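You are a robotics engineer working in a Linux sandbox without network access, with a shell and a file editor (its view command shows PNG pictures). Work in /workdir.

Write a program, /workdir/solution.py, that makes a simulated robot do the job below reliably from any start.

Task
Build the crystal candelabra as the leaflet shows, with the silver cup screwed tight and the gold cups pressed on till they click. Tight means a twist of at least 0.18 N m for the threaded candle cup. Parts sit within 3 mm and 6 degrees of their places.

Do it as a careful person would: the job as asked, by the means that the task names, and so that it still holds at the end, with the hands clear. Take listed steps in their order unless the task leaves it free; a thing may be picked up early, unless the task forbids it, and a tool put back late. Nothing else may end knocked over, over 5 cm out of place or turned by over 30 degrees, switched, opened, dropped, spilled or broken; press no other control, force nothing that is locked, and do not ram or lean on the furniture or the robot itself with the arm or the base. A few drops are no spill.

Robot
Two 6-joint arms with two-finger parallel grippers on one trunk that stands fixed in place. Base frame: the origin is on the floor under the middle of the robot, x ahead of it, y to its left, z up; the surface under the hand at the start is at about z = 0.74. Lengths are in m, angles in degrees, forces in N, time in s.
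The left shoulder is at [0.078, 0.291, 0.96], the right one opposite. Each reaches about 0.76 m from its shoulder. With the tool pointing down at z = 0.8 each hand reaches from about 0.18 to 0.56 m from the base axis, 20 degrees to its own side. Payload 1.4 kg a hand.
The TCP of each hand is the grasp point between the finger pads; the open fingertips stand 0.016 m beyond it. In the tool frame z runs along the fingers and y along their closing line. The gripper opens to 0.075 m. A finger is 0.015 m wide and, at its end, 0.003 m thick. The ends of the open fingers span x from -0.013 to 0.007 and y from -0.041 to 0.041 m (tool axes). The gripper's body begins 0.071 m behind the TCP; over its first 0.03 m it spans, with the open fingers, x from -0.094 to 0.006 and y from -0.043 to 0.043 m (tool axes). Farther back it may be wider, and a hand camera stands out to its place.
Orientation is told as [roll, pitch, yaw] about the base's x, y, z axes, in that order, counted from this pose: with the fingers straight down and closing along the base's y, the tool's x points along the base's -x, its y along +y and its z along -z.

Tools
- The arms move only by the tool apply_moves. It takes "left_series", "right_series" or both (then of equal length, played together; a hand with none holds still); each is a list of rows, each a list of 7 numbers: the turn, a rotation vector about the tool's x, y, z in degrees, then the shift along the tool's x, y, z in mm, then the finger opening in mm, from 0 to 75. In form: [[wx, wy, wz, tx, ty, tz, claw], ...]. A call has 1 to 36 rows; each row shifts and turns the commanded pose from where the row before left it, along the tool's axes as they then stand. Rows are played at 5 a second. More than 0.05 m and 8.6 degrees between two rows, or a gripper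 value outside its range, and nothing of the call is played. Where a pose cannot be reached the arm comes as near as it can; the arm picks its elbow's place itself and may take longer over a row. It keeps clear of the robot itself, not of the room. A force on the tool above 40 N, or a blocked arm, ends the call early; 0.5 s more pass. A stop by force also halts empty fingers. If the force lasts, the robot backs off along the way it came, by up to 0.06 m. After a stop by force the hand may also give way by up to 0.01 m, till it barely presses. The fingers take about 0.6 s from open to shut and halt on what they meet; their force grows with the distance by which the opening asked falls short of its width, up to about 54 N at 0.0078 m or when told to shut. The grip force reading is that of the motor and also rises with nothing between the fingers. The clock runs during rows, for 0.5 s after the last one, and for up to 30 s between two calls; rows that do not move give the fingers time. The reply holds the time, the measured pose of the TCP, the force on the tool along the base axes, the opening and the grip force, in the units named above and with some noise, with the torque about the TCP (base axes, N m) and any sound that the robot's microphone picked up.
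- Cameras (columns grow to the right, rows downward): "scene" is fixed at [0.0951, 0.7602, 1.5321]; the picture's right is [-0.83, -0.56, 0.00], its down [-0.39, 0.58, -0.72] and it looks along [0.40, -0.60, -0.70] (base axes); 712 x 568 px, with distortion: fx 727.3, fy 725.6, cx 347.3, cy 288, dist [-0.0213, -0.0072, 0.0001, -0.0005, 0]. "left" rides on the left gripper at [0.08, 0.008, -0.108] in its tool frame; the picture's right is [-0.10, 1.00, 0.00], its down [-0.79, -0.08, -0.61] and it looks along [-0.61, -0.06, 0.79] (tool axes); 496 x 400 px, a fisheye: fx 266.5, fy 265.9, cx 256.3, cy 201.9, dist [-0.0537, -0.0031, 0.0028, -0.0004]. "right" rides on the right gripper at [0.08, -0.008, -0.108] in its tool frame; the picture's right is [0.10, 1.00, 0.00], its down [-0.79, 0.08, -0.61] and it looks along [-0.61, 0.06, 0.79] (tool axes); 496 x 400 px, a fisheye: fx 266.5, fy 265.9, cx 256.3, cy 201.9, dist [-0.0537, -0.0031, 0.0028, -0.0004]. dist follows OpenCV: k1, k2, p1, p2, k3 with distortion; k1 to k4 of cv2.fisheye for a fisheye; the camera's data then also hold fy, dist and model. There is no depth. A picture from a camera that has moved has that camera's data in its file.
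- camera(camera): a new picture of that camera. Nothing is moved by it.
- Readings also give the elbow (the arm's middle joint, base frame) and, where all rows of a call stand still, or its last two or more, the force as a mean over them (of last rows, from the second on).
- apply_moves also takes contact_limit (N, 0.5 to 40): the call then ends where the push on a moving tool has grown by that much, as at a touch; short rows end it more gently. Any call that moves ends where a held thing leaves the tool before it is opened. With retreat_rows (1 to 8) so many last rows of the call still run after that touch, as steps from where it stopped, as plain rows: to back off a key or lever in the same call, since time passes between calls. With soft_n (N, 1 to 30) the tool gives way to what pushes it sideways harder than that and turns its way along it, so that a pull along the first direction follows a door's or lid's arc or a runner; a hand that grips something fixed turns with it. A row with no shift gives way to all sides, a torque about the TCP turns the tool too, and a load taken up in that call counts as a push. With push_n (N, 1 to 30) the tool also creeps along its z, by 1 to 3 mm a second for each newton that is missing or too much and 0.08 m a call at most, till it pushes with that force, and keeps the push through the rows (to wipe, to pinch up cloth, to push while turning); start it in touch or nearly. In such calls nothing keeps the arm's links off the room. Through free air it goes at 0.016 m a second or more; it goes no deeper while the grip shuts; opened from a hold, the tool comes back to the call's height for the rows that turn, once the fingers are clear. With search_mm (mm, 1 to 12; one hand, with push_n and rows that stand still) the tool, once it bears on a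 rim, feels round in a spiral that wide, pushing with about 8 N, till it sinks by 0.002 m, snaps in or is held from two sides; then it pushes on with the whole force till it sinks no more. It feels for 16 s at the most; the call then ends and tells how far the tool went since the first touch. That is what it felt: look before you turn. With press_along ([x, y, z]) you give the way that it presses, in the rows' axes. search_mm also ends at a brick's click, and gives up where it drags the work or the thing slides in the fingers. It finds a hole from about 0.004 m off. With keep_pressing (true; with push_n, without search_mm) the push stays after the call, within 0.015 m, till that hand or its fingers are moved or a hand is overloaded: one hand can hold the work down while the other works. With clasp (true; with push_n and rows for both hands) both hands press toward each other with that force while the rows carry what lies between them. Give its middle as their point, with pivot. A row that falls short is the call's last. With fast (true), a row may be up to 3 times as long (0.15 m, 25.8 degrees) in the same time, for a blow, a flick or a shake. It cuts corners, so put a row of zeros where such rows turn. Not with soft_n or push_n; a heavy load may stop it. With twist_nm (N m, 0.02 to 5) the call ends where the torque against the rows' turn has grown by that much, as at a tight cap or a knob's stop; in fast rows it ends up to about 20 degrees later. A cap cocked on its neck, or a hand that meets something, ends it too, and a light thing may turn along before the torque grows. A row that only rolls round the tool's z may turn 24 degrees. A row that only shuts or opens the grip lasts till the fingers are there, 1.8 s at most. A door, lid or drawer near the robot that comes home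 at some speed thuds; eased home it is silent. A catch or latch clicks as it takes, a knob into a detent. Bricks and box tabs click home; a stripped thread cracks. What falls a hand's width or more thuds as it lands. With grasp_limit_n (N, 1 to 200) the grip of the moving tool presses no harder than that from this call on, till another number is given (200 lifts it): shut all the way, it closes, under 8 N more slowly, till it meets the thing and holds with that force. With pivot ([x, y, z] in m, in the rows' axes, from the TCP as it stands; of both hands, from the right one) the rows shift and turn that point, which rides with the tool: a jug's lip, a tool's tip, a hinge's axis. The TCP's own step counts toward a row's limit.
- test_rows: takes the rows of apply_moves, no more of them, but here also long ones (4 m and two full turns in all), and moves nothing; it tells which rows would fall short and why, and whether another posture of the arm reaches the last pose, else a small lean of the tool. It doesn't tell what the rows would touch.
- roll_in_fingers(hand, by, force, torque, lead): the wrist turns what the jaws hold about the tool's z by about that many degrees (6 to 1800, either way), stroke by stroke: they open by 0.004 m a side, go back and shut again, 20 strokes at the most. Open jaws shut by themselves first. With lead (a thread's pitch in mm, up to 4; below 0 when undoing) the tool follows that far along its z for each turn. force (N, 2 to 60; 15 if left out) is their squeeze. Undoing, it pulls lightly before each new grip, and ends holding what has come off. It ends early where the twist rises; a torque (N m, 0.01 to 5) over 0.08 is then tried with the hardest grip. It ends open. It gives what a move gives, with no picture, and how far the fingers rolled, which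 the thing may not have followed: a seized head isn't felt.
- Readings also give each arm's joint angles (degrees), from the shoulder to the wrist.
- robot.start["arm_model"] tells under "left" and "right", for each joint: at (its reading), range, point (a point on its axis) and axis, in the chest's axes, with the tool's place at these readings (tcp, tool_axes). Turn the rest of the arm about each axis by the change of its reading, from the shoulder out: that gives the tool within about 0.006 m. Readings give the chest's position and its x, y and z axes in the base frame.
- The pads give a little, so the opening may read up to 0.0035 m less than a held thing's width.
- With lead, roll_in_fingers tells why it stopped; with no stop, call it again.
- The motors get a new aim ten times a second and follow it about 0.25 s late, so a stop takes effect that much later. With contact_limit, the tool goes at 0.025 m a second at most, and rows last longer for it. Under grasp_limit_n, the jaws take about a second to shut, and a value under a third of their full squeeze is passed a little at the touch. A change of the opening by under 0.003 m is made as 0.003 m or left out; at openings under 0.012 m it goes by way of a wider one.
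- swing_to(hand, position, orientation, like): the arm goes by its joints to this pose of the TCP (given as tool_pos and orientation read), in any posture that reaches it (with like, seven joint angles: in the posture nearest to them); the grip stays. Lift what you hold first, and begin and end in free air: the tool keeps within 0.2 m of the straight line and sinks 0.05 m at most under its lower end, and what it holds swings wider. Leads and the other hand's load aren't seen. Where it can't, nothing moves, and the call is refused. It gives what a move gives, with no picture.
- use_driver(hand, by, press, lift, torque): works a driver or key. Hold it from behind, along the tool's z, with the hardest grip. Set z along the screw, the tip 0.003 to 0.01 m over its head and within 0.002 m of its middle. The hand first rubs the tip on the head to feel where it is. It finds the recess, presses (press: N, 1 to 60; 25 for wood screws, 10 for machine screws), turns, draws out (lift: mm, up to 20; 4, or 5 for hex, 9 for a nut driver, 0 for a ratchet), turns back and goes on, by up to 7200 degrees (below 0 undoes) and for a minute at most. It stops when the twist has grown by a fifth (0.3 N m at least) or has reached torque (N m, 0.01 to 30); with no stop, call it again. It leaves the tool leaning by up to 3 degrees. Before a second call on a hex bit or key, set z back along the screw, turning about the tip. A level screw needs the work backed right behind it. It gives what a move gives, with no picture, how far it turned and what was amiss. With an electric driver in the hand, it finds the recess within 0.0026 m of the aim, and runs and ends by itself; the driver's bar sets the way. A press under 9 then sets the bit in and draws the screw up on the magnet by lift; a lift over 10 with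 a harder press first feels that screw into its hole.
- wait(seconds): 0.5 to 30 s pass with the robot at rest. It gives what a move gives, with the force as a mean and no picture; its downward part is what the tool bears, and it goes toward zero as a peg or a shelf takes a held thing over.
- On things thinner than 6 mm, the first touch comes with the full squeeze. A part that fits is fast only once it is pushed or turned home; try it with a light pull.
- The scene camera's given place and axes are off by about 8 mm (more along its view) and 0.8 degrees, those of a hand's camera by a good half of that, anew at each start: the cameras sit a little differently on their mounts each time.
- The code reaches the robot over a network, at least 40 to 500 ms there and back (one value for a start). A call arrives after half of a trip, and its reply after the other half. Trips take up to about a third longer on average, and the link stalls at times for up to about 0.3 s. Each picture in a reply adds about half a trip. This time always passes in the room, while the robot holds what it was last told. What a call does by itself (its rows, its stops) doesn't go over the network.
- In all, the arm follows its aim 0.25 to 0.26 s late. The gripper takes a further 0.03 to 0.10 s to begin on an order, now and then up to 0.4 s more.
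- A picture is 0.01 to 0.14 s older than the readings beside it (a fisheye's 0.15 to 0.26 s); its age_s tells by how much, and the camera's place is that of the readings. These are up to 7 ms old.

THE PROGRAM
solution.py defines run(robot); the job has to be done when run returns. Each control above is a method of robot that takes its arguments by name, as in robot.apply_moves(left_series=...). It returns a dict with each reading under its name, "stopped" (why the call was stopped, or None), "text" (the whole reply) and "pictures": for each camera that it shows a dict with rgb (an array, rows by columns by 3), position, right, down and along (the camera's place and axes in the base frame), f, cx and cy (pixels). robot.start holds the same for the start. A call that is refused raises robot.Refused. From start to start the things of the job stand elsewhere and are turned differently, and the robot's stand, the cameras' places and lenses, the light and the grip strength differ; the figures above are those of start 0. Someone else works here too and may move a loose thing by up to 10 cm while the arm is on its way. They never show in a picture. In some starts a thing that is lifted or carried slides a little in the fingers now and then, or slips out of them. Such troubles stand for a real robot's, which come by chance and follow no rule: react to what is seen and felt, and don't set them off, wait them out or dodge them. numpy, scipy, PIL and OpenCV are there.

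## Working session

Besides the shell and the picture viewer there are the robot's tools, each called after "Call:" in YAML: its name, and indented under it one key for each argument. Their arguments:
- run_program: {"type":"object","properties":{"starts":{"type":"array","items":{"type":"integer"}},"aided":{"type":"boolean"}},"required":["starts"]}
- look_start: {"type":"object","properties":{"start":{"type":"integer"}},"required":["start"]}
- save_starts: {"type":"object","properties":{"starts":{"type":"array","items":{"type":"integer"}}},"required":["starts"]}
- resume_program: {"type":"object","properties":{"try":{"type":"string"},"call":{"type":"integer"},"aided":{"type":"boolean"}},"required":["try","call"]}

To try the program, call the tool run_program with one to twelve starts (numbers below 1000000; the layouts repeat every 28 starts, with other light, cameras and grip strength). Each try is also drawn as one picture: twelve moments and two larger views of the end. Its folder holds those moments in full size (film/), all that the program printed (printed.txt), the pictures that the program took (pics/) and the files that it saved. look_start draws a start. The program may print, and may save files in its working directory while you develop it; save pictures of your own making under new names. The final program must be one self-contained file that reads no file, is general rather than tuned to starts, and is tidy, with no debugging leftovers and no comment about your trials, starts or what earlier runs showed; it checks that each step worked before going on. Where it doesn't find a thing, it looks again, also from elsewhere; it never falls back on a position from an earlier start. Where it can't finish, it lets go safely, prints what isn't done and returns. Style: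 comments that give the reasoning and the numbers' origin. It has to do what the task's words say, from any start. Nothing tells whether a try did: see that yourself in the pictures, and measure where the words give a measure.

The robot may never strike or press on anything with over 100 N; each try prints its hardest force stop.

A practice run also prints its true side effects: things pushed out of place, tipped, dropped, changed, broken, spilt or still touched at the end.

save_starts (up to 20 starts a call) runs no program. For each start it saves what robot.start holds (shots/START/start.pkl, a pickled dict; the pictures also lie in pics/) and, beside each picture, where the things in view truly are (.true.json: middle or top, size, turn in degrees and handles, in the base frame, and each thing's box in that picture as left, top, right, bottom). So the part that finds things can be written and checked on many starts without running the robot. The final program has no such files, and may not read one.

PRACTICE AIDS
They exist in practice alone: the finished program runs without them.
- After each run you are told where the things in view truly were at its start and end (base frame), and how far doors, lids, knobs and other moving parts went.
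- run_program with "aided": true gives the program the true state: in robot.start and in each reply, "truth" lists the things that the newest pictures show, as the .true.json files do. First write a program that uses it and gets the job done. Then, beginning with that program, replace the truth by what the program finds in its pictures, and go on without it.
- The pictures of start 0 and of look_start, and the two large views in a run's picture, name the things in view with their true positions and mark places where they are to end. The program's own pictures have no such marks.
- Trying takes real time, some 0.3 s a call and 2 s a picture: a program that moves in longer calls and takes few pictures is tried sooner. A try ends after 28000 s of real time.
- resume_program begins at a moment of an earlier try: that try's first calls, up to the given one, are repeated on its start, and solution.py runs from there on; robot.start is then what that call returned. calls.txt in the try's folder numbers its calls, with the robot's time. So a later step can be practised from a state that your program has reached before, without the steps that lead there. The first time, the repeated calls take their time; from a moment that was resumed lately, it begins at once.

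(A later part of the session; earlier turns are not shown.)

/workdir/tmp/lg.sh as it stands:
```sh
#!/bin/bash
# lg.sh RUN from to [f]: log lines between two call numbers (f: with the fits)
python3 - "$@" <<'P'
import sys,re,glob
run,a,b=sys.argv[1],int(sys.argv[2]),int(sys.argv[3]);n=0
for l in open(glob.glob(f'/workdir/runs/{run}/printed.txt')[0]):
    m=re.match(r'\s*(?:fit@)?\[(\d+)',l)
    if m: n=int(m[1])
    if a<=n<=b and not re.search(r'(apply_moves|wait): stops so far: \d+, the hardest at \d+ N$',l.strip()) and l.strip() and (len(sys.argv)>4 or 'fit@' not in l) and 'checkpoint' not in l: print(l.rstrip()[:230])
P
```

```bash
cd /workdir; cat src/66_seat.py
```

```text
# ======================================================================================
# Bringing parts to their seats
# ======================================================================================

# How far the fingers should lean from a part's axis when they seat it, and within how much (degrees): enough
# for the camera to see the part's lower end and for the wrist to stay within its range, but no more.
PITCHES = {FOOT: (36, 12), DROP: (15, 60), GOLD_CUP: (20, 25), SILVER_CUP: (20, 25), CANDLE: (45, 25)}
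PLAY = {DROP: 1.5, CANDLE: 0.8}  # how near to its seat's middle a part is brought before it enters (mm); else 0.6
HANDOVER = 1.5  # its cost
THREAD, NOTCH = 1.25 * MM, 7.5 * DEG  # the rod's pitch, and the steps in which the silver cup is turned
SCREWED = UP * 158.5 * MM  # where it bears on the dish
# The twist (N m) that has to be read at two notches in a row: 0.18 is asked for, and the joints' friction
# adds 0.1 or so. At 0.5 the foot turns on the table, which spares the thread.
TIGHT = 0.29
FROM_ABOVE = square_grip(HOLDS[SILVER_CUP][0], 0, (-2, 2), 0.0)


class Seat:
    """Where a part belongs on its host (mm, host's frame), and the height at which it first engages."""

    def __init__(self, shape, host, place, top):
        self.shape, self.host, self.place, self.play = shape, host, np.array(place) * MM, PLAY.get(shape, 0.6) * MM
        self.mouth = np.r_[self.place[:2], top * MM]
        self.depth = self.mouth[2] - self.place[2]

    def entered(self):
        """The part far enough in to be let go; the cross arm points across the table."""
        return Body(self.shape, Pose(about(2, 90 * DEG), self.host.pose @ self.mouth - UP * min(self.depth, 12 * MM)))


def ways_to_put(arm, body, obstacles):
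    """How an arm can hold a part at this end pose, cheapest first."""
    pitch, spread = PITCHES.get(body.shape, (30, 25))
    costs = {grip: grip.cost + 0.5 * ((grip.pitch - pitch) / spread) ** 2 for grip in grips_of(body.shape) if grip.seats}
    return reaches(arm, body, {grip: cost for grip, cost in costs.items() if cost < 4}, obstacles, 4.0, putting=True)


class Fitter(Handler):
    """Seats parts under the eyes of both cameras."""

    def plan(self, parts, target):
        """The cheapest way to bring one of these parts to a target: cost, reach, and the other hand's ways if it takes over."""
        def best():
            return min([cost for cost, _, _ in plans], default=np.inf)

        obstacles, plans = self.obstacles(), []
        puts = {arm: ways_to_put(arm, target, self.obstacles(but=parts)) for arm in self.arms.values()}
        for arm in puts:
            for part in parts:
                costs = {put.grip: put.cost for put in puts[arm]}
                plans += [(reach.cost, reach, None) for reach in reaches(arm, part, costs, obstacles)]
        for arm in puts if target.shape is not FOOT else ():
            least = HANDOVER + min([put.cost for put in puts[arm.other]], default=np.inf)
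            costs = {grip: grip.cost for grip in grips_of(target.shape) if least < best()}
            takes = [reach for part in parts for reach in reaches(arm, part, costs, obstacles, 2.0)]
            for reach in sorted(takes, key=lambda reach: reach.cost)[:16]:
                if reach.cost + least + 0.2 < best():
                    plans += [(reach.cost + cost + HANDOVER, reach, puts[arm.other])
                              for cost, _, _ in meetings(arm, reach.grip.tool, reach.grip.width, puts[arm.other])[:1]]
        return cheapest(plans)

    def present(self, arm, seat):
        """Hold the part over its seat, with the other hand's camera on the spot; False if this arm cannot."""
        actual = arm.grip._replace(tool=arm.in_hand.inv())
        put = cheapest(reaches(arm, seat.entered(), {actual: 0.0}, self.obstacles(), putting=True))
        if put:
            self.attempt = arm, arm.joints(put.tool)
            self.travel(arm, arm.joints(put.tool.shifted(put.way)))
            self.watch(arm, seat)
        return bool(put)

    def watch(self, arm, seat):
        """Put the other hand where it sees the seat's mouth from the side, square to this hand's line of sight."""
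        spot = seat.host.pose @ seat.mouth
        own = unit(((arm.tool @ arm.model.mount).p - spot) * [1, 1, 0])

        def merit(out):
            return -4 * (out @ own + 0.35) ** 2 - 6 * (out[:, 2] - 0.35) ** 2

        spots = spot + np.array([(x, y, 3) for x in (-9, 9) for y in (-9, 9)]) * MM
        way_down = arm.joints(arm.tool.shifted(-UP * np.linspace(0, 20 * MM + min(seat.depth, 90 * MM), 4)[1:, None]))
        later = [body for q in way_down if np.isfinite(q).all() for body in arm.bodies(q)]
        self.face(arm.other, spot, merit, (0.14, 0.26), arm.bodies() + self.parts, spots, later)

    def see_build(self, pictures, again=False):
        """Follow the work as a whole, which no single stray edge can lead astray."""
        whole = self.family(next(part for part in self.parts if part.shape is FOOT))
        # Its heights are known better than a picture tells them, so each look begins from a level stack.
        for part in whole:
            place = part.host.pose @ part.place if part.host else np.r_[part.pose.p[:2], TABLE]
            part.pose = Pose(swing(part.pose.axis, UP) @ part.pose.R, place)
        others, before = self.others(*whole), [part.pose for part in whole]
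        search(Guess(whole, freedom(np.array([2, 2, 1]) * MM)), pictures, others)
        # The cross arm is loose on the rod until the silver cup clamps it.
        swinging = [self.family(part) for part in whole if part.shape is CROSS_ARM]
        guesses = [Guess([part for part in whole if part not in sum(swinging, [])], freedom(1 * MM))]
        for bodies in swinging:
            guesses.append(Guess(bodies, freedom(0.6 * MM, 0.7 * DEG, 2.5 * DEG), bodies[0].pose.p))
            search(guesses[1], pictures, self.others(*bodies))
        fit(guesses, pictures, others, reach=3, play=2)
        if swinging and guesses[1].score < 0.25 and not again:
            for part, pose in zip(whole, before):
                part.pose = pose
            self.find_swing(swinging[0][0], pictures)
            self.see_build(pictures, True)
        elif guesses[0].seen > 400 and max(guess.score for guess in guesses) < 0.12:
            self.miss(whole[0])
            raise Surprise("the work is no longer where it was")
        elif swinging and guesses[1].seen > 1000 and guesses[1].score < 0.12:
            raise Trouble("the cross arm does not show on the rod")

    def find_swing(self, cross, pictures):
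        """See how far the cross arm has been turned about the rod."""
        others = self.others(*self.family(cross))
        guesses = [Guess([Body(CROSS_ARM, cross.pose @ spun(angle * DEG))], freedom(1.5 * MM, 0, 2 * DEG), cross.pose.p)
                   for angle in range(-90, 90, 5)]
        best = max(guesses, key=lambda guess: search(guess, pictures, others, 300, 1.5))
        cross.pose = Pose(best.bodies[0].pose.R, cross.pose.p)

    def aim(self, arm, seat, host):
        """Look at the held part and its seat's mouth with both cameras; `host` is moved to where the mouth shows."""
        pictures, part = [self.picture(arm), self.picture(arm.other)], arm.held
        if host is None:
            self.see_build(pictures)
            self.see_held(arm, pictures)
            host = Body(seat.host.shape, seat.host.pose)
        held, mouth = self.held_guess(arm), Guess([host], freedom(0.7 * MM), host.pose @ seat.mouth, 35 * MM)
        others = self.others(part, seat.host)
        search(held, pictures, others + [host])
        search(mouth, pictures, others + [part], 150)
        fit([held, mouth], pictures, others, reach=3, play=2)
        arm.in_hand = arm.tool.inv() @ part.pose
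        return host

    def hold_at(self, arm, place, up=UP):
        """Bring the held part upright, with its lowest point to a place."""
        pose = arm.held.pose
        goal = Pose(swing(pose.axis, up) @ pose.R, place) @ arm.in_hand.inv()
        if arm.model.slack(arm.joints(goal)) < 1 * DEG:
            raise Trouble(f"the {arm.hand} arm cannot hold the {arm.held} upright")
        arm.glide(goal)
        if norm(arm.held.pose.p - place) > 8 * MM:
            raise Trouble(f"the {arm.hand} arm is held back")

    def line_up(self, arm, seat, aside):
        """Bring the held part just above its seat's mouth; returns the host as the cameras see it there."""
        part, up = arm.held, seat.host.pose.axis
        host = self.aim(arm, seat, None)
        if norm((host.pose @ seat.mouth - part.middle)[:2]) > 20 * MM:
            raise Surprise(f"the place for the {part} is not where it was")
        self.hold_at(arm, host.pose @ seat.mouth + up * 6 * MM + aside, up)
        mouth = self.aim(arm, seat, host).pose @ seat.mouth + aside
        # Always coming down, so that friction holds the joints back the same way as in the entry.
        for rise in (4, 3, 2.5, 2):
            if norm((part.pose.p - mouth)[:2]) < seat.play:
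                break
            self.hold_at(arm, mouth + up * rise * MM, up)
        return host

    def lower(self, arm, depth, step):
        """Move the held part straight down; returns how far it fell short."""
        before = arm.held.pose.p
        arm.glide(arm.tool.shifted(-UP * depth), step)
        return depth - (before - arm.held.pose.p)[2]

    def enter(self, arm, seat):
        """Start the held part on its seat. A blocked part shows as lag, since the soft wrist gives first."""
        part, deep = arm.held, min(8 * MM, seat.depth - 1.5 * MM)
        # If it does not go in where the cameras show the seat, it is tried a little to each side: farther
        # along this hand's line of sight than across it, since only the other camera tells that.
        along = unit(((arm.tool @ arm.model.mount).p - part.middle) * [1, 1, 0]) * MM
        for aside in (0 * along, 0 * along, 2.5 * along, -2.5 * along, 1.2 * np.cross(along, UP), 1.2 * np.cross(UP, along)):
            host = self.line_up(arm, seat, aside)
            mouth = host.pose @ seat.mouth
            # Asking for the same depth again adds a newton or two of push, which helps it down a chamfer.
            for depth in (3 * MM, deep, deep, deep):
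                self.lower(arm, part.pose.p[2] - mouth[2] + depth, 2.5 * MM)
                gone = mouth[2] - part.pose.p[2]
                if gone < 0.5 * MM or norm((part.pose.p - mouth)[:2]) > 3 * MM + seat.play:
                    break
                if depth == deep and gone > deep - 2.5 * MM:
                    return host
            arm.relax()
            self.hold_at(arm, mouth + UP * 14 * MM)
        raise Trouble(f"the {part} does not go onto its place")

    def sink(self, arm, seat, host):
        """Take the part down as far as the hand has room to; it slides the rest."""
        depths = np.linspace(0, arm.held.pose.p[2] - (host.pose @ seat.place)[2], 40)
        q = arm.joints(arm.tool.shifted(-UP * depths[:, None]))
        ok = arm.model.slack(q) > 1 * DEG
        ok[ok] = arm.clearance(q[ok], self.obstacles(arm), arm.gap + 6 * MM) > 2.5 * MM
        left = depths[max(0, np.argmin(np.r_[ok, False]) - 1)] - 1 * MM
        while left > 1 * MM:
            depth = min(left, 40 * MM)
            left -= depth
            if self.lower(arm, depth, 6 * MM) > 4 * MM:
                break

    def locate(self, part, seat, pictures):
        """Fit a part near its seat; returns the score, and the offset from the seat as the same pictures show that."""
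        part.host, part.built = None, False
        self.see_build(pictures)
        part.pose = Pose(swing(part.pose.axis, seat.host.pose.axis) @ part.pose.R, seat.host.pose @ seat.place)
        guess = Guess([part], freedom(np.array([1, 1, 2.5]) * MM, 2 * DEG, 3 * DEG * (part.shape is CROSS_ARM)))
        search(guess, pictures, self.others(part))
        host = Body(seat.host.shape, seat.host.pose)
        around = Guess([host], freedom(0.7 * MM), host.pose @ seat.place, 45 * MM)
        fit([guess, around], pictures, self.others(part, seat.host), play=2)
        return guess.score * min(guess.seen / 100, 1), part.pose.p - host.pose @ seat.place

    def sits(self, part, seat, pictures):
        """Whether the part shows in its seat, in these pictures or from two new sides; it is then taken as built.

        The cameras tell its place to 2 mm or so, and a part that has got that near slides home by its own weight.
        """
        for again in (False, True):
            score, off = self.locate(part, seat, self.view_build(part.middle) if again else pictures)
            if score > 0.15 and norm(off) < 4 * MM:
                part.built, part.host, part.place = True, seat.host, seat.place
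                return True
        return False

    def view_build(self, spot):
        """A picture of a spot on the work by each hand, from its own side."""
        for arm in self.arms.values():
            wish = unit(np.array([-0.3, SIDE[arm.hand], 0.7]))
            self.face(arm, spot, lambda out: 6 * out @ wish, (0.16, 0.3))
        return [self.picture(arm) for arm in self.arms.values()]

    def press(self, arm):
        """Push a gold cup straight down its peg until it clicks.

        That takes some 10 N; at about 21 N the foot would tip over its rim.
        """
        arm.set_claw(0, grasp_limit_n=45)
        tool, lag = arm.tool, arm.lag * [1, 1, 1, 1, 1, 0]
        for push in (4, 7, 10, 12, 14, 16, 18, 19.5):
            if "snap" not in self.heard:
                tool = tool.shifted(UP * (arm.tool.p - tool.p)[2])
                arm.load = np.r_[UP * push, arm.in_hand.p]
                arm.play([arm.command(arm.joints(tool), arm.load).plus(lag)] * 3)
        arm.glide(arm.tool, load=NO_LOAD)
        arm.held.fast = "snap" in self.heard

    def press_again(self, cup):
        """Take a new grip on a gold cup that sits on its peg, and press it."""
        self.see_build(self.view_build(cup.middle))
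        puts = [put for arm in self.arms.values() for put in ways_to_put(arm, cup, self.obstacles(but=[cup]))]
        if not (put := cheapest(puts)):
            raise Trouble("no hand has room to press the gold cup")
        arm, self.heard = put.arm, ""
        arm.claw = put.opening
        self.travel(arm, arm.joints(put.tool.shifted(put.way)))
        arm.glide(put.tool, 6 * MM)
        arm.settle(put.tool, 1.2 * MM)
        if self.close_on(arm, cup, put.grip):
            self.press(arm)
        self.let_go(arm)
        self.back_off(arm)
        if not cup.fast:
            raise Trouble("the gold cup does not click")

    def screw(self, cup):
        """Run the silver cup down its thread stroke by stroke, then tighten it."""
        obstacles = self.obstacles(but=[cup])
        arm, tools = max(((arm, stroke_range(arm, cup, obstacles)) for arm in self.arms.values()), key=lambda c: len(c[1].p))
        if (count := len(tools.p)) < 5:
            raise Trouble("no hand has room to turn the silver cup")
        above = arm.joints(tools[:, None].shifted(UP * np.array([[32], [16]]) * MM))
        at = np.argmin(strain(arm, above).sum(1) + 0.01 * np.arange(count))
        self.park(arm.other)
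        arm.claw = 43 * MM
        self.travel(arm, above[at, 0])
        self.see_build([self.picture(arm)])
        tools = tools.shifted(cup.pose.p - (tools[0] @ FROM_ABOVE.tool.inv()).p)
        arm.glide(tools[at], 6 * MM)
        arm.settle(tools[at], 1.2 * MM)

        def turn_to(index, gripping=False, **options):
            """Turn the hand about the cup, and follow its thread down if gripping it; returns why that was stopped."""
            nonlocal at, tools
            steps = np.linspace(at, index, abs(index - at) + 1).astype(int)
            sinking = np.minimum((steps - at) * gripping * THREAD * NOTCH / (2 * math.pi), cup.place[2] - SCREWED[2])
            line = arm.command(arm.joints(tools[steps].shifted(-UP * sinking[:, None])), NO_LOAD)
            stopped = arm.play([line[k] for k in [*range(len(steps)), -1, -1]], **options)
            at = int(np.argmin(norm(tools.R[:, :, 0] - arm.tool.R[:, 0]))) if stopped else index
            sunk = UP * sinking[np.argmin(np.abs(steps - at))]
            tools, cup.place, cup.pose = tools.shifted(-sunk), cup.place - sunk, cup.pose.shifted(-sunk)
            return stopped

        def regrip(index, force):
            arm.relax()
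            arm.set_claw(43 * MM)
            turn_to(index)
            arm.set_claw(0, grasp_limit_n=force)
            if abs(arm.gap - FROM_ABOVE.width) > 5 * MM:
                raise Trouble(f"the fingers shut to {arm.gap / MM:.1f} mm on the silver cup")

        # It takes about 3.3 turns. Where the twist rises, it is tried notch by notch with the hardest grip.
        for _ in range(math.ceil(7 * 2 * math.pi / NOTCH / (count - 1))):
            regrip(0, 30)
            if turn_to(count - 1, True, twist_nm=0.12):
                regrip(max(0, count // 2 - 8), 200)
                twists = [0]
                while at < count - 1 and not turn_to(at + 1, True):
                    twists.append(arm.reading("ft_torque")[2])
                    print("   twist", arm.reading("ft_torque")[2], at, count, cup.place[2], jlag(arm)[5])
                    if min(twists[-2:]) > TIGHT:
                        arm.relax()
                        arm.set_claw(43 * MM)
                        return self.back_off(arm)
        raise Trouble("the silver cup does not get tight")

    def tighten(self, cup):
        """Screw the silver cup on, and see that it has come down onto the dish."""
        self.screw(cup)
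        seat = Seat(SILVER_CUP, cup.host, SCREWED / MM, ROD_TOP)
        score, off = self.locate(cup, seat, self.view_build(cup.middle))
        print("   screwed", score, off / MM)
        cup.host, cup.built, cup.place = seat.host, True, seat.place + UP * np.clip(off[2], 0, 4 * MM) * (off[2] > 2.5 * MM)
        if off[2] > 2.5 * MM:
            raise Trouble("the silver cup is tight before it is down")
        cup.fast = True


def stroke_range(arm, cup, obstacles):
    """The longest run of tool poses round the cup, clockwise from above, that an arm can pass through."""
    tools = Pose(about(2, np.arange(32, -32, -1) * NOTCH), cup.pose.p) @ FROM_ABOVE.tool
    q = arm.joints(tools)
    ok = (arm.model.slack(q) > 4 * DEG) & (arm.model.slack(arm.joints(tools.shifted(UP * 3 * MM))) > 3 * DEG)
    ok[ok] = arm.clearance(q[ok], obstacles, 43 * MM) > 4 * MM
    runs, _ = ndimage.label(ok)
    return tools[np.nonzero(runs == 1 + np.argmax(np.bincount(runs, minlength=2)[1:]))[0]]
```

```bash
cd /workdir; cat src/70_build.py
```

```text
# ======================================================================================
# The job
# ======================================================================================

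# The leaflet's steps: the part, the step whose part bears it, its place on that one and the height at which
# it first engages (mm). The heights add up from the parts' sizes. The far drop is hung first, so that the
# hand need not reach over the others.
STEPS = [(FOOT, None, (0, 0, 0), 0),
         *[(shape, 0, (0, 0, z), ROD_TOP) for shape, z in ((LARGE_BALL, 26), (RING, 60), (LARGE_BALL, 74), (CROSS_ARM, 108))],
         *[(DROP, 4, eye - (0, 0, 37), 10) for eye in EYES[[3, 0, 1, 2]]],
         (SMALL_BALL, 0, (0, 0, 124), ROD_TOP), (DISH, 0, (0, 0, 154), ROD_TOP),
         *[(DISH, 4, post + (0, 0, 28), 42) for post in POSTS],
         (SILVER_CUP, 0, (0, 0, 163), ROD_TOP), *[(GOLD_CUP, 4, post + (0, 0, 33), 42) for post in POSTS],
         (CANDLE, 13, (0, 0, 19), 41), (CANDLE, 14, (0, 0, 13), 35), (CANDLE, 15, (0, 0, 13), 35)]


# What a step may fail with: besides a Trouble, geometry that has no solution shows as one of the others.
MISHAPS = (Trouble, ValueError, IndexError, cv2.error)


def ghost_at(site):
    """The finished candelabra at a site, step by step."""
    bodies = [Body(FOOT, Pose(about(2, 90 * DEG), site))]
    for shape, host, place, _ in STEPS[1:]:
        bodies.append(Body(shape, bodies[host].pose @ Pose(np.eye(3), np.array(place) * MM)))
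    return bodies


class Builder(Fitter):
    """Works through the leaflet."""

    def __init__(self, robot):
        super().__init__(robot)
        self.build = {}  # for each step that is done, its part

    def loose(self, shape):
        """The parts of a shape that are still to be used; lost ones are looked for once they are needed."""
        for looked in (False, True):
            if parts := [part for part in self.parts if part.shape is shape and not part.built]:
                return parts
            if not looked:
                self.restock([part.middle for part in self.lost if part.pose and part.shape is shape])
        raise Trouble(f"no {shape.name} is to be found")

    def choose_site(self):
        """The site where least is in the way. The silver cup can be screwed on only within 0.4 m of an arm's first axis."""
        sites = grid(np.arange(0.32, 0.45, 0.01), np.arange(-0.14, 0.15, 0.01), [TABLE]).reshape(-1, 3)
        sites = sites[np.hypot(sites[:, 0] - 0.06, np.abs(sites[:, 1]) - 0.3) < 0.395]
        ghost = ghost_at(np.zeros(3))
        base, whole = (cKDTree(np.concatenate([body.dots()[:, :2] for body in bodies])) for bodies in (ghost[:1], ghost))
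        # For each kind of thing: what it has to be clear of, from and to which distance (mm) that matters, and how much.
        needs = {FOOT: (base, 0, 1, 0), LARGE_BALL: (base, 10, 30, 1), RING: (base, 10, 30, 1), CROSS_ARM: (base, 10, 30, 3),
                 EMPTY_BLOCK: (whole, 10, 50, 20), CANDLE_BLOCK: (whole, 10, 110, 20), None: (whole, 10, 50, 20)}
        cost = 4 * np.abs(sites[:, 1])
        for shape, dots in [(part.shape, part.dots()) for part in self.parts if not part.host] + [(None, self.clutter)]:
            tree, near, far, weight = needs.get(shape, (whole, 15, 70, 1))
            offsets = (thin_out(dots * [1, 1, 0], 8 * MM) - sites[:, None])[..., :2]
            gap = tree.query(offsets, distance_upper_bound=far * MM)[0].min(1, initial=1) / MM
            cost += weight * np.clip((far - gap) / (far - near), 0, 1) ** 2
        return sites[np.argmin(cost)]

    def in_the_way(self, part):
        """Whether a part lies where the foot is to stand, or could not be reached once the work has grown."""
        if part.shape not in PINCHES and part.shape is not CROSS_ARM or norm(part.middle - self.ghost[0].middle) > 0.3:
            return False
        if not part.host and self.ghost[0].distance(part.dots()).min() < 10 * MM:
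            return True
        last = max(k for k, body in enumerate(self.ghost) if body.shape is part.shape)
        now, then = (self.easiest(part, self.obstacles(but=self.loose(FOOT), more=more)) for more in ([], self.ghost[:last]))
        return bool(now) and (not then or then.cost > now.cost + 1.2)

    def place_foot(self):
        """Clear a site and stand the foot on it."""
        foot, = self.loose(FOOT)
        self.ghost = self.ghost or ghost_at(self.choose_site())
        site = self.ghost[0].pose.p
        for _ in range(len(STEPS)):
            if parts := [part for part in self.parts if self.in_the_way(part)]:
                self.fetch_one(parts)
            else:
                break
        if norm(foot.pose.p - site) > 8 * MM:
            if not (plan := self.plan([foot], self.ghost[0])):
                raise Trouble("no hand can move the foot")
            arm = plan[1].arm
            self.take(plan[1])
            self.see_held(arm, [self.picture(arm)])
            self.set_down(arm, site=site)
            foot.pose = Pose(np.eye(3), np.r_[foot.pose.p[:2], TABLE])
            if not self.confirm(foot, [self.picture(arm)]) or norm(foot.pose.p - site) > 8 * MM:
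                self.miss(foot)
                raise Trouble("the foot does not stand at its site")
        foot.built, self.ghost = True, ghost_at(foot.pose.p)
        return foot

    def fetch_one(self, parts):
        """Move one of these parts to a spare spot or, if none can be got hold of, one of their neighbours."""
        near = [other for part in parts for other in self.others(*parts) if other.shape in PINCHES and not other.built
                and norm(other.middle - part.middle) < 0.1]
        for part in sorted(parts, key=lambda part: part.misses) + near:
            if self.fetch(part):
                return
        raise Trouble(f"no hand can get hold of the {parts[0]}")

    def pick(self, seat):
        """Get a part for a seat into a hand; returns the arm, and the other hand's ways if that is to take over."""
        for arm in self.arms.values():
            if arm.held:  # from the try before
                if arm.held.shape is seat.shape and arm.grip.square:
                    return arm, None
                self.set_down(arm)
        # A part that is very awkward to take where it lies is first moved with whatever grip is easiest.
        for limit in (7, np.inf, np.inf, np.inf):
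            if (plan := self.plan(parts := self.loose(seat.shape), seat.entered())) and plan[0] < limit:
                self.take(plan[1])
                return plan[1].arm, plan[2]
            self.fetch_one(parts)
        raise Trouble(f"no hand can bring the {seat.shape.name} to its place")

    def install(self, seat):
        """Bring a part to its seat, and return it."""
        arm, puts = self.pick(seat)
        part = arm.held
        self.see_held(arm, [self.picture(arm)])
        if puts or not self.present(arm, seat):
            self.hand_over(arm, puts or ways_to_put(arm.other, seat.entered(), self.obstacles()))
            if not self.present(arm := arm.other, seat):
                raise Trouble(f"the {part} sits awry in the fingers")
        self.heard = ""
        try:
            self.sink(arm, seat, self.enter(arm, seat))
            if part.shape is GOLD_CUP:
                self.press(arm)
            self.let_go(arm)
        except Slip:  # it may well have slid into its place
            self.regain(part, part.pose)
            arm.set_claw(arm.width + 12 * MM)
        part.pose = Pose(swing(part.pose.axis, UP) @ part.pose.R, seat.host.pose @ seat.place)
        self.back_off(arm)
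        if not self.sits(part, seat, [self.picture(arm), self.picture(arm.other)]):
            self.lose(part)
            raise Trouble(f"the {part} does not show in its place")
        if part.shape is CROSS_ARM and part.pose.R[1, 0] < 0:
            part.pose = part.pose @ spun(math.pi)  # both ends are alike; the steps count from the left one
        return part

    def free_hands(self, keep=False):
        """Set down (or keep) the part in hand and let go of anything else, wherever a step was broken off."""
        for arm in sorted(self.arms.values(), key=lambda arm: bool(arm.held)):
            arm.relax()
            if arm.held and not arm.held.built:
                if not keep:
                    self.set_down(arm)
            elif arm.held or not arm.claw:
                arm.held = None
                arm.set_claw(min(max(arm.gap, arm.width or 0) + 12 * MM, 75 * MM))
                self.back_off(arm)

    def recover(self, keep):
        """Lift the hands over whatever may have been moved, free them, and look for what has got lost."""
        for arm in self.arms.values():
            for veil in self.veils():
                under = veil[0, 2] + 25 * MM - TABLE - min(height(body) for body in arm.bodies() + [arm.held] if body)
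                if under > 0 and norm(veil - arm.tool.p).min() < 0.15:
                    q = arm.line(arm.tool, arm.tool.shifted(UP * under))
                    arm.glide(forward(arm.model.base, q[max(0, np.argmin(np.r_[arm.model.slack(q) > 0, False]) - 1)]))
        self.free_hands(keep and not self.veils())
        if not any(arm.held for arm in self.arms.values()):
            self.restock([part.middle for part in self.lost if part.pose], thorough=bool(self.veils()))

    def insist(self, action, *arguments, tries=8):
        """Do something; when it goes wrong, tidy up and begin it again, every other time with the part still in hand.

        A posture that has failed is shunned from then on. A surprise counts as a third of a try only.
        """
        failures = surprises = 0
        for arm in self.arms.values():
            arm.shunned = arm.shunned[:0]
        while failures + surprises / 3 < tries:
            try:
                self.attempt = None
                if failures or surprises:
                    self.recover(keep=bool(self.build) and (failures % 2 or not failures))
                return action(*arguments)
            except Surprise as trouble:
                print(f"Trouble: {trouble}.")
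                surprises += 1
            except MISHAPS as trouble:
                print(f"Trouble: {trouble}.")
                failures += 1
                for arm, posture in [self.attempt] if self.attempt else []:
                    arm.shunned = np.r_[arm.shunned, [posture]]
        raise Trouble("too many tries have failed")

    def seat(self, step):
        shape, host, place, top = STEPS[step]
        return Seat(shape, self.build[host], place, top)

    def do_step(self, step):
        if not step:
            self.build[step] = self.insist(self.place_foot)
            return
        part = self.insist(lambda: self.install(self.seat(step)))
        if part.shape is SILVER_CUP:
            self.insist(self.tighten, part)
        if part.shape is GOLD_CUP and not part.fast:
            self.insist(self.press_again, part, tries=3)
        self.build[step] = part

    def inspect(self):
        """Look the finished work over; a drop or a candle that has been knocked out since counts as not done."""
        pictures = self.view_build(self.build[4].middle)
        for step, part in list(self.build.items()):
            if part.shape in (DROP, CANDLE) and not self.sits(part, self.seat(step), pictures):
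                del self.build[step]
                self.lose(part)

    def assemble(self):
        for _ in range(2):
            for step in range(len(STEPS)):
                if step not in self.build:
                    self.do_step(step)
            self.insist(self.inspect, tries=2)
            if len(self.build) == len(STEPS):
                break

    def withdraw(self):
        self.free_hands()
        for arm in self.arms.values():
            self.park(arm)


def run(robot):
    builder = Builder(robot)
    for stage in (lambda: (builder.survey(), builder.assemble()), builder.withdraw):
        try:
            stage()
        except MISHAPS as trouble:
            print(f"Giving up: {trouble}.")
    undone = collections.Counter(shape.name for step, (shape, *_) in enumerate(STEPS) if step not in builder.build)
    print("Not done: " + ", ".join(f"{count} x {name}" for name, count in undone.items()) if undone else "The candelabra is built.")
```

```bash
cd /workdir; tmp/lg.sh 046_start18 412 445 f | grep -v "candle block"; echo;  tmp/lg.sh 046_start18 600 640 f | grep -v "candle block"; echo; tmp/lg.sh 047_start23 768 900 f| grep -v "candle block" | grep -v "foot s="; echo; tmp/lg.sh 046_start17 684 712 f| grep -v "candle block"
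```

```text
   fit@[412, 413] foot s=0.32 n=886 d=[-0.83  0.16 -0.17] r=[0. 0. 0.]; cross arm s=0.35 n=3798 d=[-0.65 -1.89 -0.01] r=[-0.04 -0.15 -2.1 ]
   fit@[412, 413] drop s=0.48 n=481 d=[ 0.55 -0.72  0.11] r=[-0.16  0.12  0.  ]; cross arm s=0.52 n=279 d=[-0.25 -0.39 -0.02] r=[0. 0. 0.]
[413] locate drop 0.48 [ 0.73 -0.41  0.13] 0.2
##### 8 drop
[413] TAKE drop at [0.57 0.13] left cost 1.3 pitch -120 z52 spot [ 3.  11.5] lean 35 lift 0.0
   fit@[417] drop s=0.28 n=195 d=[ 0.46 -0.69  0.  ] r=[0.  0.  0.2]
   fit@[420] drop s=0.32 n=257 d=[ 0.83 -0.09  0.  ] r=[0.   0.   0.23]
[423] closed True 14.7 lag [ 0.29 -0.65 -2.82]
   fit@[426] drop s=0.44 n=216 d=[ 0.08 -0.05 -0.54] r=[-0.33  0.31 -0.41]
[426] HANDOVER
Trouble: no room for a second hand on the drop.
[426] RECOVER 1
   fit@[430] drop s=0.45 n=216 d=[-0.13  0.03 -0.15] r=[-0.72  0.59  0.07]
[430] HANDOVER
   fit@[435, 436, 436] drop s=0.45 n=568 d=[ 0.14  0.63 -0.44] r=[-0.95 -0.02  0.42]
   fit@[435, 436, 436] drop s=0.36 n=567 d=[0.03 0.58 0.48] r=[-1.21 -0.35  0.19]
   fit@[435, 436, 436] drop s=0.45 n=572 d=[ 0.04  0.56 -0.76] r=[ 0.02 -0.23 -0.21]
   fit@[435, 436, 436] drop s=0.46 n=580 d=[0.18 0.6  0.29] r=[-1.08 -0.87 -0.34]
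[439] closed True 14.7 lag [-0.63 -1.22 -2.72]
   fit@[444, 445, 445] drop s=0.54 n=635 d=[-0.03 -0.14  0.15] r=[ 0.14 -0.42 -0.47]
   fit@[444, 445, 445] drop s=0.53 n=631 d=[-0.28  0.34 -0.56] r=[ 0.76 -0.24 -0.55]
   fit@[444, 445, 445] drop s=0.54 n=630 d=[ 0.28  0.43 -0.19] r=[0.06 0.05 0.02]
   fit@[444, 445, 445] drop s=0.54 n=630 d=[-0.66 -0.2   0.08] r=[ 0.19 -1.08 -1.13]

   fit@[600, 601] foot s=0.35 n=1332 d=[ 0.91 -0.16 -0.59] r=[0. 0. 0.]; cross arm s=0.38 n=2391 d=[-0.13  0.1  -0.78] r=[ 0.   -0.03  0.05]
   fit@[600, 601] drip dish s=0.40 n=886 d=[-0.29 -0.34 -0.16] r=[ 1.36 -0.05  0.  ]; cross arm s=0.38 n=327 d=[-0.09  0.13  0.31] r=[0. 0. 0.]
[601] locate drip dish 0.4 [-0.2  -0.32 -0.47] 1.4
##### 13 silver cup
[601] TAKE silver cup at [ 0.56 -0.1 ] right cost 0.8 pitch -72 z31 spot [ 3.  11.5] lean 18 lift 0.0
   fit@[604] silver cup s=0.31 n=266 d=[-0.25  2.54  0.  ] r=[0.   0.   1.76]
   fit@[607] silver cup s=0.27 n=333 d=[0.28 0.42 0.  ] r=[ 0.    0.   -0.67]
[612] closed True 27.2 lag [-0.28 -0.41 -0.41]
   fit@[615] silver cup s=0.37 n=281 d=[-0.07 -0.39  0.18] r=[-0.37  0.18 -0.19]
[615] HANDOVER
Trouble: no room for a second hand on the silver cup.
[615] RECOVER 1
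   fit@[619] silver cup s=0.36 n=282 d=[ 0.08 -0.05  0.18] r=[-0.11  0.06 -0.12]
[619] HANDOVER
Trouble: no room for a second hand on the silver cup.
[619] RECOVER False
[621] SETDOWN silver cup
[625] set down [ 0.33 -0.38  0.8 ]
[625] LOOKNEAR [ 0.34 -0.38  0.75] ['silver cup']
[635] regain silver cup [ 0.34 -0.38  0.75] [-0.91  0.32  0.28] 0.33
[635] still lost []
[635] TAKE silver cup at [ 0.34 -0.38] right cost 0.2 pitch -102 z31 spot [0. 6.] lean 28 lift 0.0
   fit@[638] silver cup s=0.28 n=254 d=[-0.89 -0.44  0.  ] r=[0.   0.   0.65]

[770] locate silver cup 0.45 [0.51 0.29 0.99] 0.2
   screwed 0.4487666196609861 [0.51 0.29 0.99]
##### 14 gold cup
[770] TAKE gold cup at [ 0.43 -0.26] right cost 0.8 pitch -72 z25 spot [ 3.  11.5] lean 18 lift 0.0
   fit@[773] gold cup s=0.41 n=262 d=[ 1.17 -0.94  0.  ] r=[ 0.    0.   -0.77]
   fit@[776] gold cup s=0.41 n=324 d=[-0.07  0.98  0.  ] r=[0.   0.   0.59]
[779] closed True 27.1 lag [ 0.27 -1.07 -0.14]
   fit@[782] gold cup s=0.52 n=300 d=[ 0.69 -0.26 -0.48] r=[0.31 0.48 0.53]
[782] HANDOVER
Trouble: no room for a second hand on the gold cup.
[782] RECOVER 1
   fit@[786] gold cup s=0.53 n=304 d=[ 0.17  0.03 -0.2 ] r=[-0.   -0.01  0.2 ]
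[786] HANDOVER
Trouble: no room for a second hand on the gold cup.
[786] RECOVER False
[788] SETDOWN gold cup
[793] set down [ 0.39 -0.36  0.8 ]
[793] LOOKNEAR [ 0.4  -0.36  0.75] ['gold cup']
[803] regain gold cup [ 0.4  -0.36  0.75] [-0.98  0.22  0.  ] 0.44
[803] still lost []
[803] TAKE gold cup at [ 0.4  -0.36] right cost 0.2 pitch -108 z25 spot [0. 6.] lean 18 lift 0.0
   fit@[806] gold cup s=0.39 n=239 d=[-1.02  0.99  0.  ] r=[ 0.    0.   -0.27]
   fit@[809] gold cup s=0.46 n=323 d=[ 0.49 -0.1   0.  ] r=[0.   0.   0.28]
[815] closed True 28.3 lag [ 0.22 -0.68  0.73]
   fit@[818] gold cup s=0.53 n=281 d=[ 0.14  0.06 -0.5 ] r=[-0.01 -0.06 -0.08]
[818] HANDOVER
   fit@[822, 823, 823] gold cup s=0.56 n=902 d=[ 0.06  0.18 -0.36] r=[-0.36 -0.27  0.26]
   fit@[822, 823, 823] gold cup s=0.56 n=910 d=[ 0.19  0.12 -0.17] r=[0.72 0.12 0.  ]
   fit@[822, 823, 823] gold cup s=0.56 n=911 d=[ 0.48  0.13 -0.28] r=[-0.85  0.25 -0.46]
   fit@[822, 823, 823] gold cup s=0.56 n=914 d=[ 0.26 -0.65  0.26] r=[ 0.11 -0.24  0.3 ]
[829] closed True 27.4 lag [-2.08 -1.16  0.58]
   fit@[834, 835, 835] gold cup s=0.48 n=654 d=[ 0.72  0.2  -0.5 ] r=[-0.03 -0.02  0.09]
   fit@[834, 835, 835] gold cup s=0.48 n=652 d=[-0.09 -0.28 -0.9 ] r=[-1.16 -1.73  1.84]
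   fit@[834, 835, 835] gold cup s=0.48 n=660 d=[ 0.19 -0.27 -0.54] r=[-0.46 -0.08  0.04]
   fit@[834, 835, 835] gold cup s=0.48 n=653 d=[ 0.75  0.01 -0.59] r=[-0.18 -0.18  0.24]
[838] line_up left [-0.  0.  0.]
   fit@[840, 841, 841] gold cup s=0.56 n=643 d=[-0.38  0.19  0.16] r=[ 0.11 -1.19 -0.  ]
   fit@[840, 841, 841] gold cup s=0.57 n=639 d=[-0.22  0.34 -0.21] r=[ 0.47 -0.07  0.02]
   fit@[840, 841, 841] gold cup s=0.56 n=641 d=[ 0.03  0.36 -0.12] r=[ 0.67 -0.16  0.03]
   fit@[840, 841, 841] gold cup s=0.56 n=645 d=[-0.13  0.19  0.02] r=[-0.55  0.55  0.  ]
   fit@[840, 841] gold cup s=0.55 n=447 d=[-0.27 -0.07 -0.12] r=[ 0.06  0.14 -0.02]; cross arm s=0.38 n=131 d=[0.7  0.35 0.23] r=[0. 0. 0.]
   fit@[844, 845] gold cup s=0.53 n=427 d=[0.23 0.01 0.73] r=[-0.08 -0.06  0.01]; cross arm s=0.27 n=102 d=[-0.06  0.07 -0.03] r=[0. 0. 0.]
[847] lined [-0.12 -0.04  1.94] tilt 0.3
[848] lower 4.9 short 1.3 lag [ 1.11 -1.81 -0.6 ] z 147.1
[849] lower 5.8 short 0.9 lag [-0.09 -2.42 -1.41] z 142.2
[850] lower 1.4 short 0.9 lag [-0.01 -2.23 -2.28] z 141.7
   [854] apply_moves: heard: snap
   fit@[859, 860] gold cup s=0.52 n=702 d=[0.73 0.25 0.18] r=[0.23 0.9  0.  ]; cross arm s=0.53 n=162 d=[0.45 0.21 0.15] r=[0. 0. 0.]
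[860] locate gold cup 0.52 [0.01 0.11 0.03] 0.4
##### 15 gold cup
[860] TAKE gold cup at [ 0.6 -0.2] right cost 3.5 pitch 120 z25 spot [ 3. 13.] lean 31 lift 0.0
   fit@[864] gold cup s=0.41 n=276 d=[ 0.75 -1.24  0.  ] r=[0.   0.   1.02]
   fit@[867] gold cup s=0.54 n=367 d=[-0.07 -0.09  0.  ] r=[ 0.    0.   -0.29]
[873] closed True 28.1 lag [-0.07  1.15  0.11]
   fit@[876] gold cup s=0.54 n=373 d=[-0.55  0.29  0.14] r=[ 0.49  0.6  -0.66]
[876] HANDOVER
   [877] apply_moves: stopped in row 5 (right hand): the held thing left the tool; the commanded pose is now the measured one
Trouble: the gold cup slipped out of the right hand.
[878] RECOVER True
[882] LOOKNEAR [ 0.62 -0.28  0.9 ] ['gold cup']
[891] regain gold cup [ 0.62 -0.15  0.75] [-0.16 -0.99  0.  ] 0.5
   fit@[885, 888, 891] candle s=0.58 n=665 d=[0.21 0.13 0.  ] r=[0. 0. 0.]
   fit@[885, 888, 891] candle s=0.55 n=442 d=[ 0.06 -0.79  0.  ] r=[0. 0. 0.]
[891] still lost []
[891] TAKE gold cup at [ 0.62 -0.15] right cost 2.2 pitch None z29 spot [-0.41  9.04] lean 31 lift 3.7
   fit@[895] gold cup s=0.41 n=234 d=[ 0.16 -0.65  0.  ] r=[ 0.    0.   -0.02]
   fit@[898] gold cup s=0.39 n=314 d=[ 0.29 -0.57  0.  ] r=[0.   0.   0.72]

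   fit@[685, 686] foot s=0.50 n=1510 d=[ 0.36 -0.46 -0.13] r=[0. 0. 0.]; cross arm s=0.47 n=3453 d=[-0.29  0.03 -0.08] r=[-0.07  0.17 -0.23]
   fit@[685, 686] silver cup s=0.44 n=740 d=[0.63 0.24 0.79] r=[0.26 0.06 0.  ]; foot s=0.00 n=0 d=[0. 0. 0.] r=[0. 0. 0.]
[686] locate silver cup 0.44 [0.61 0.34 0.79] 0.3
   screwed 0.44307182170993403 [0.61 0.34 0.79]
##### 14 gold cup
[686] TAKE gold cup at [0.51 0.12] left cost 0.6 pitch 126 z25 spot [1.  9.5] lean 36 lift 0.0
   fit@[690] gold cup s=0.52 n=280 d=[1.68 0.82 0.  ] r=[0.   0.   0.09]
   fit@[693] gold cup s=0.46 n=366 d=[ 0.01 -0.24  0.  ] r=[ 0.    0.   -0.38]
[696] closed True 27.0 lag [-0.34  0.57 -0.18]
   fit@[699] gold cup s=0.48 n=371 d=[ 0.34  0.44 -0.41] r=[0.02 0.61 0.64]
[699] HANDOVER
Trouble: no place to hand the gold cup over.
[699] RECOVER 1
   fit@[703] gold cup s=0.50 n=376 d=[ 0.45  0.16 -0.28] r=[0.02 0.42 0.45]
[703] HANDOVER
   fit@[707, 708, 708] gold cup s=0.51 n=928 d=[ 0.04 -0.66  0.48] r=[-0.74  0.23  1.28]
   fit@[707, 708, 708] gold cup s=0.50 n=936 d=[ 0.   -0.97  0.56] r=[-1.16 -0.38  0.82]
   fit@[707, 708, 708] gold cup s=0.50 n=933 d=[-0.17 -1.08  0.28] r=[-0.14  0.04  0.23]
   fit@[707, 708, 708] gold cup s=0.52 n=928 d=[0.01 0.27 0.09] r=[-0.87 -0.24  0.71]
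[711] closed True 27.8 lag [-0.91  0.4  -1.37]
```

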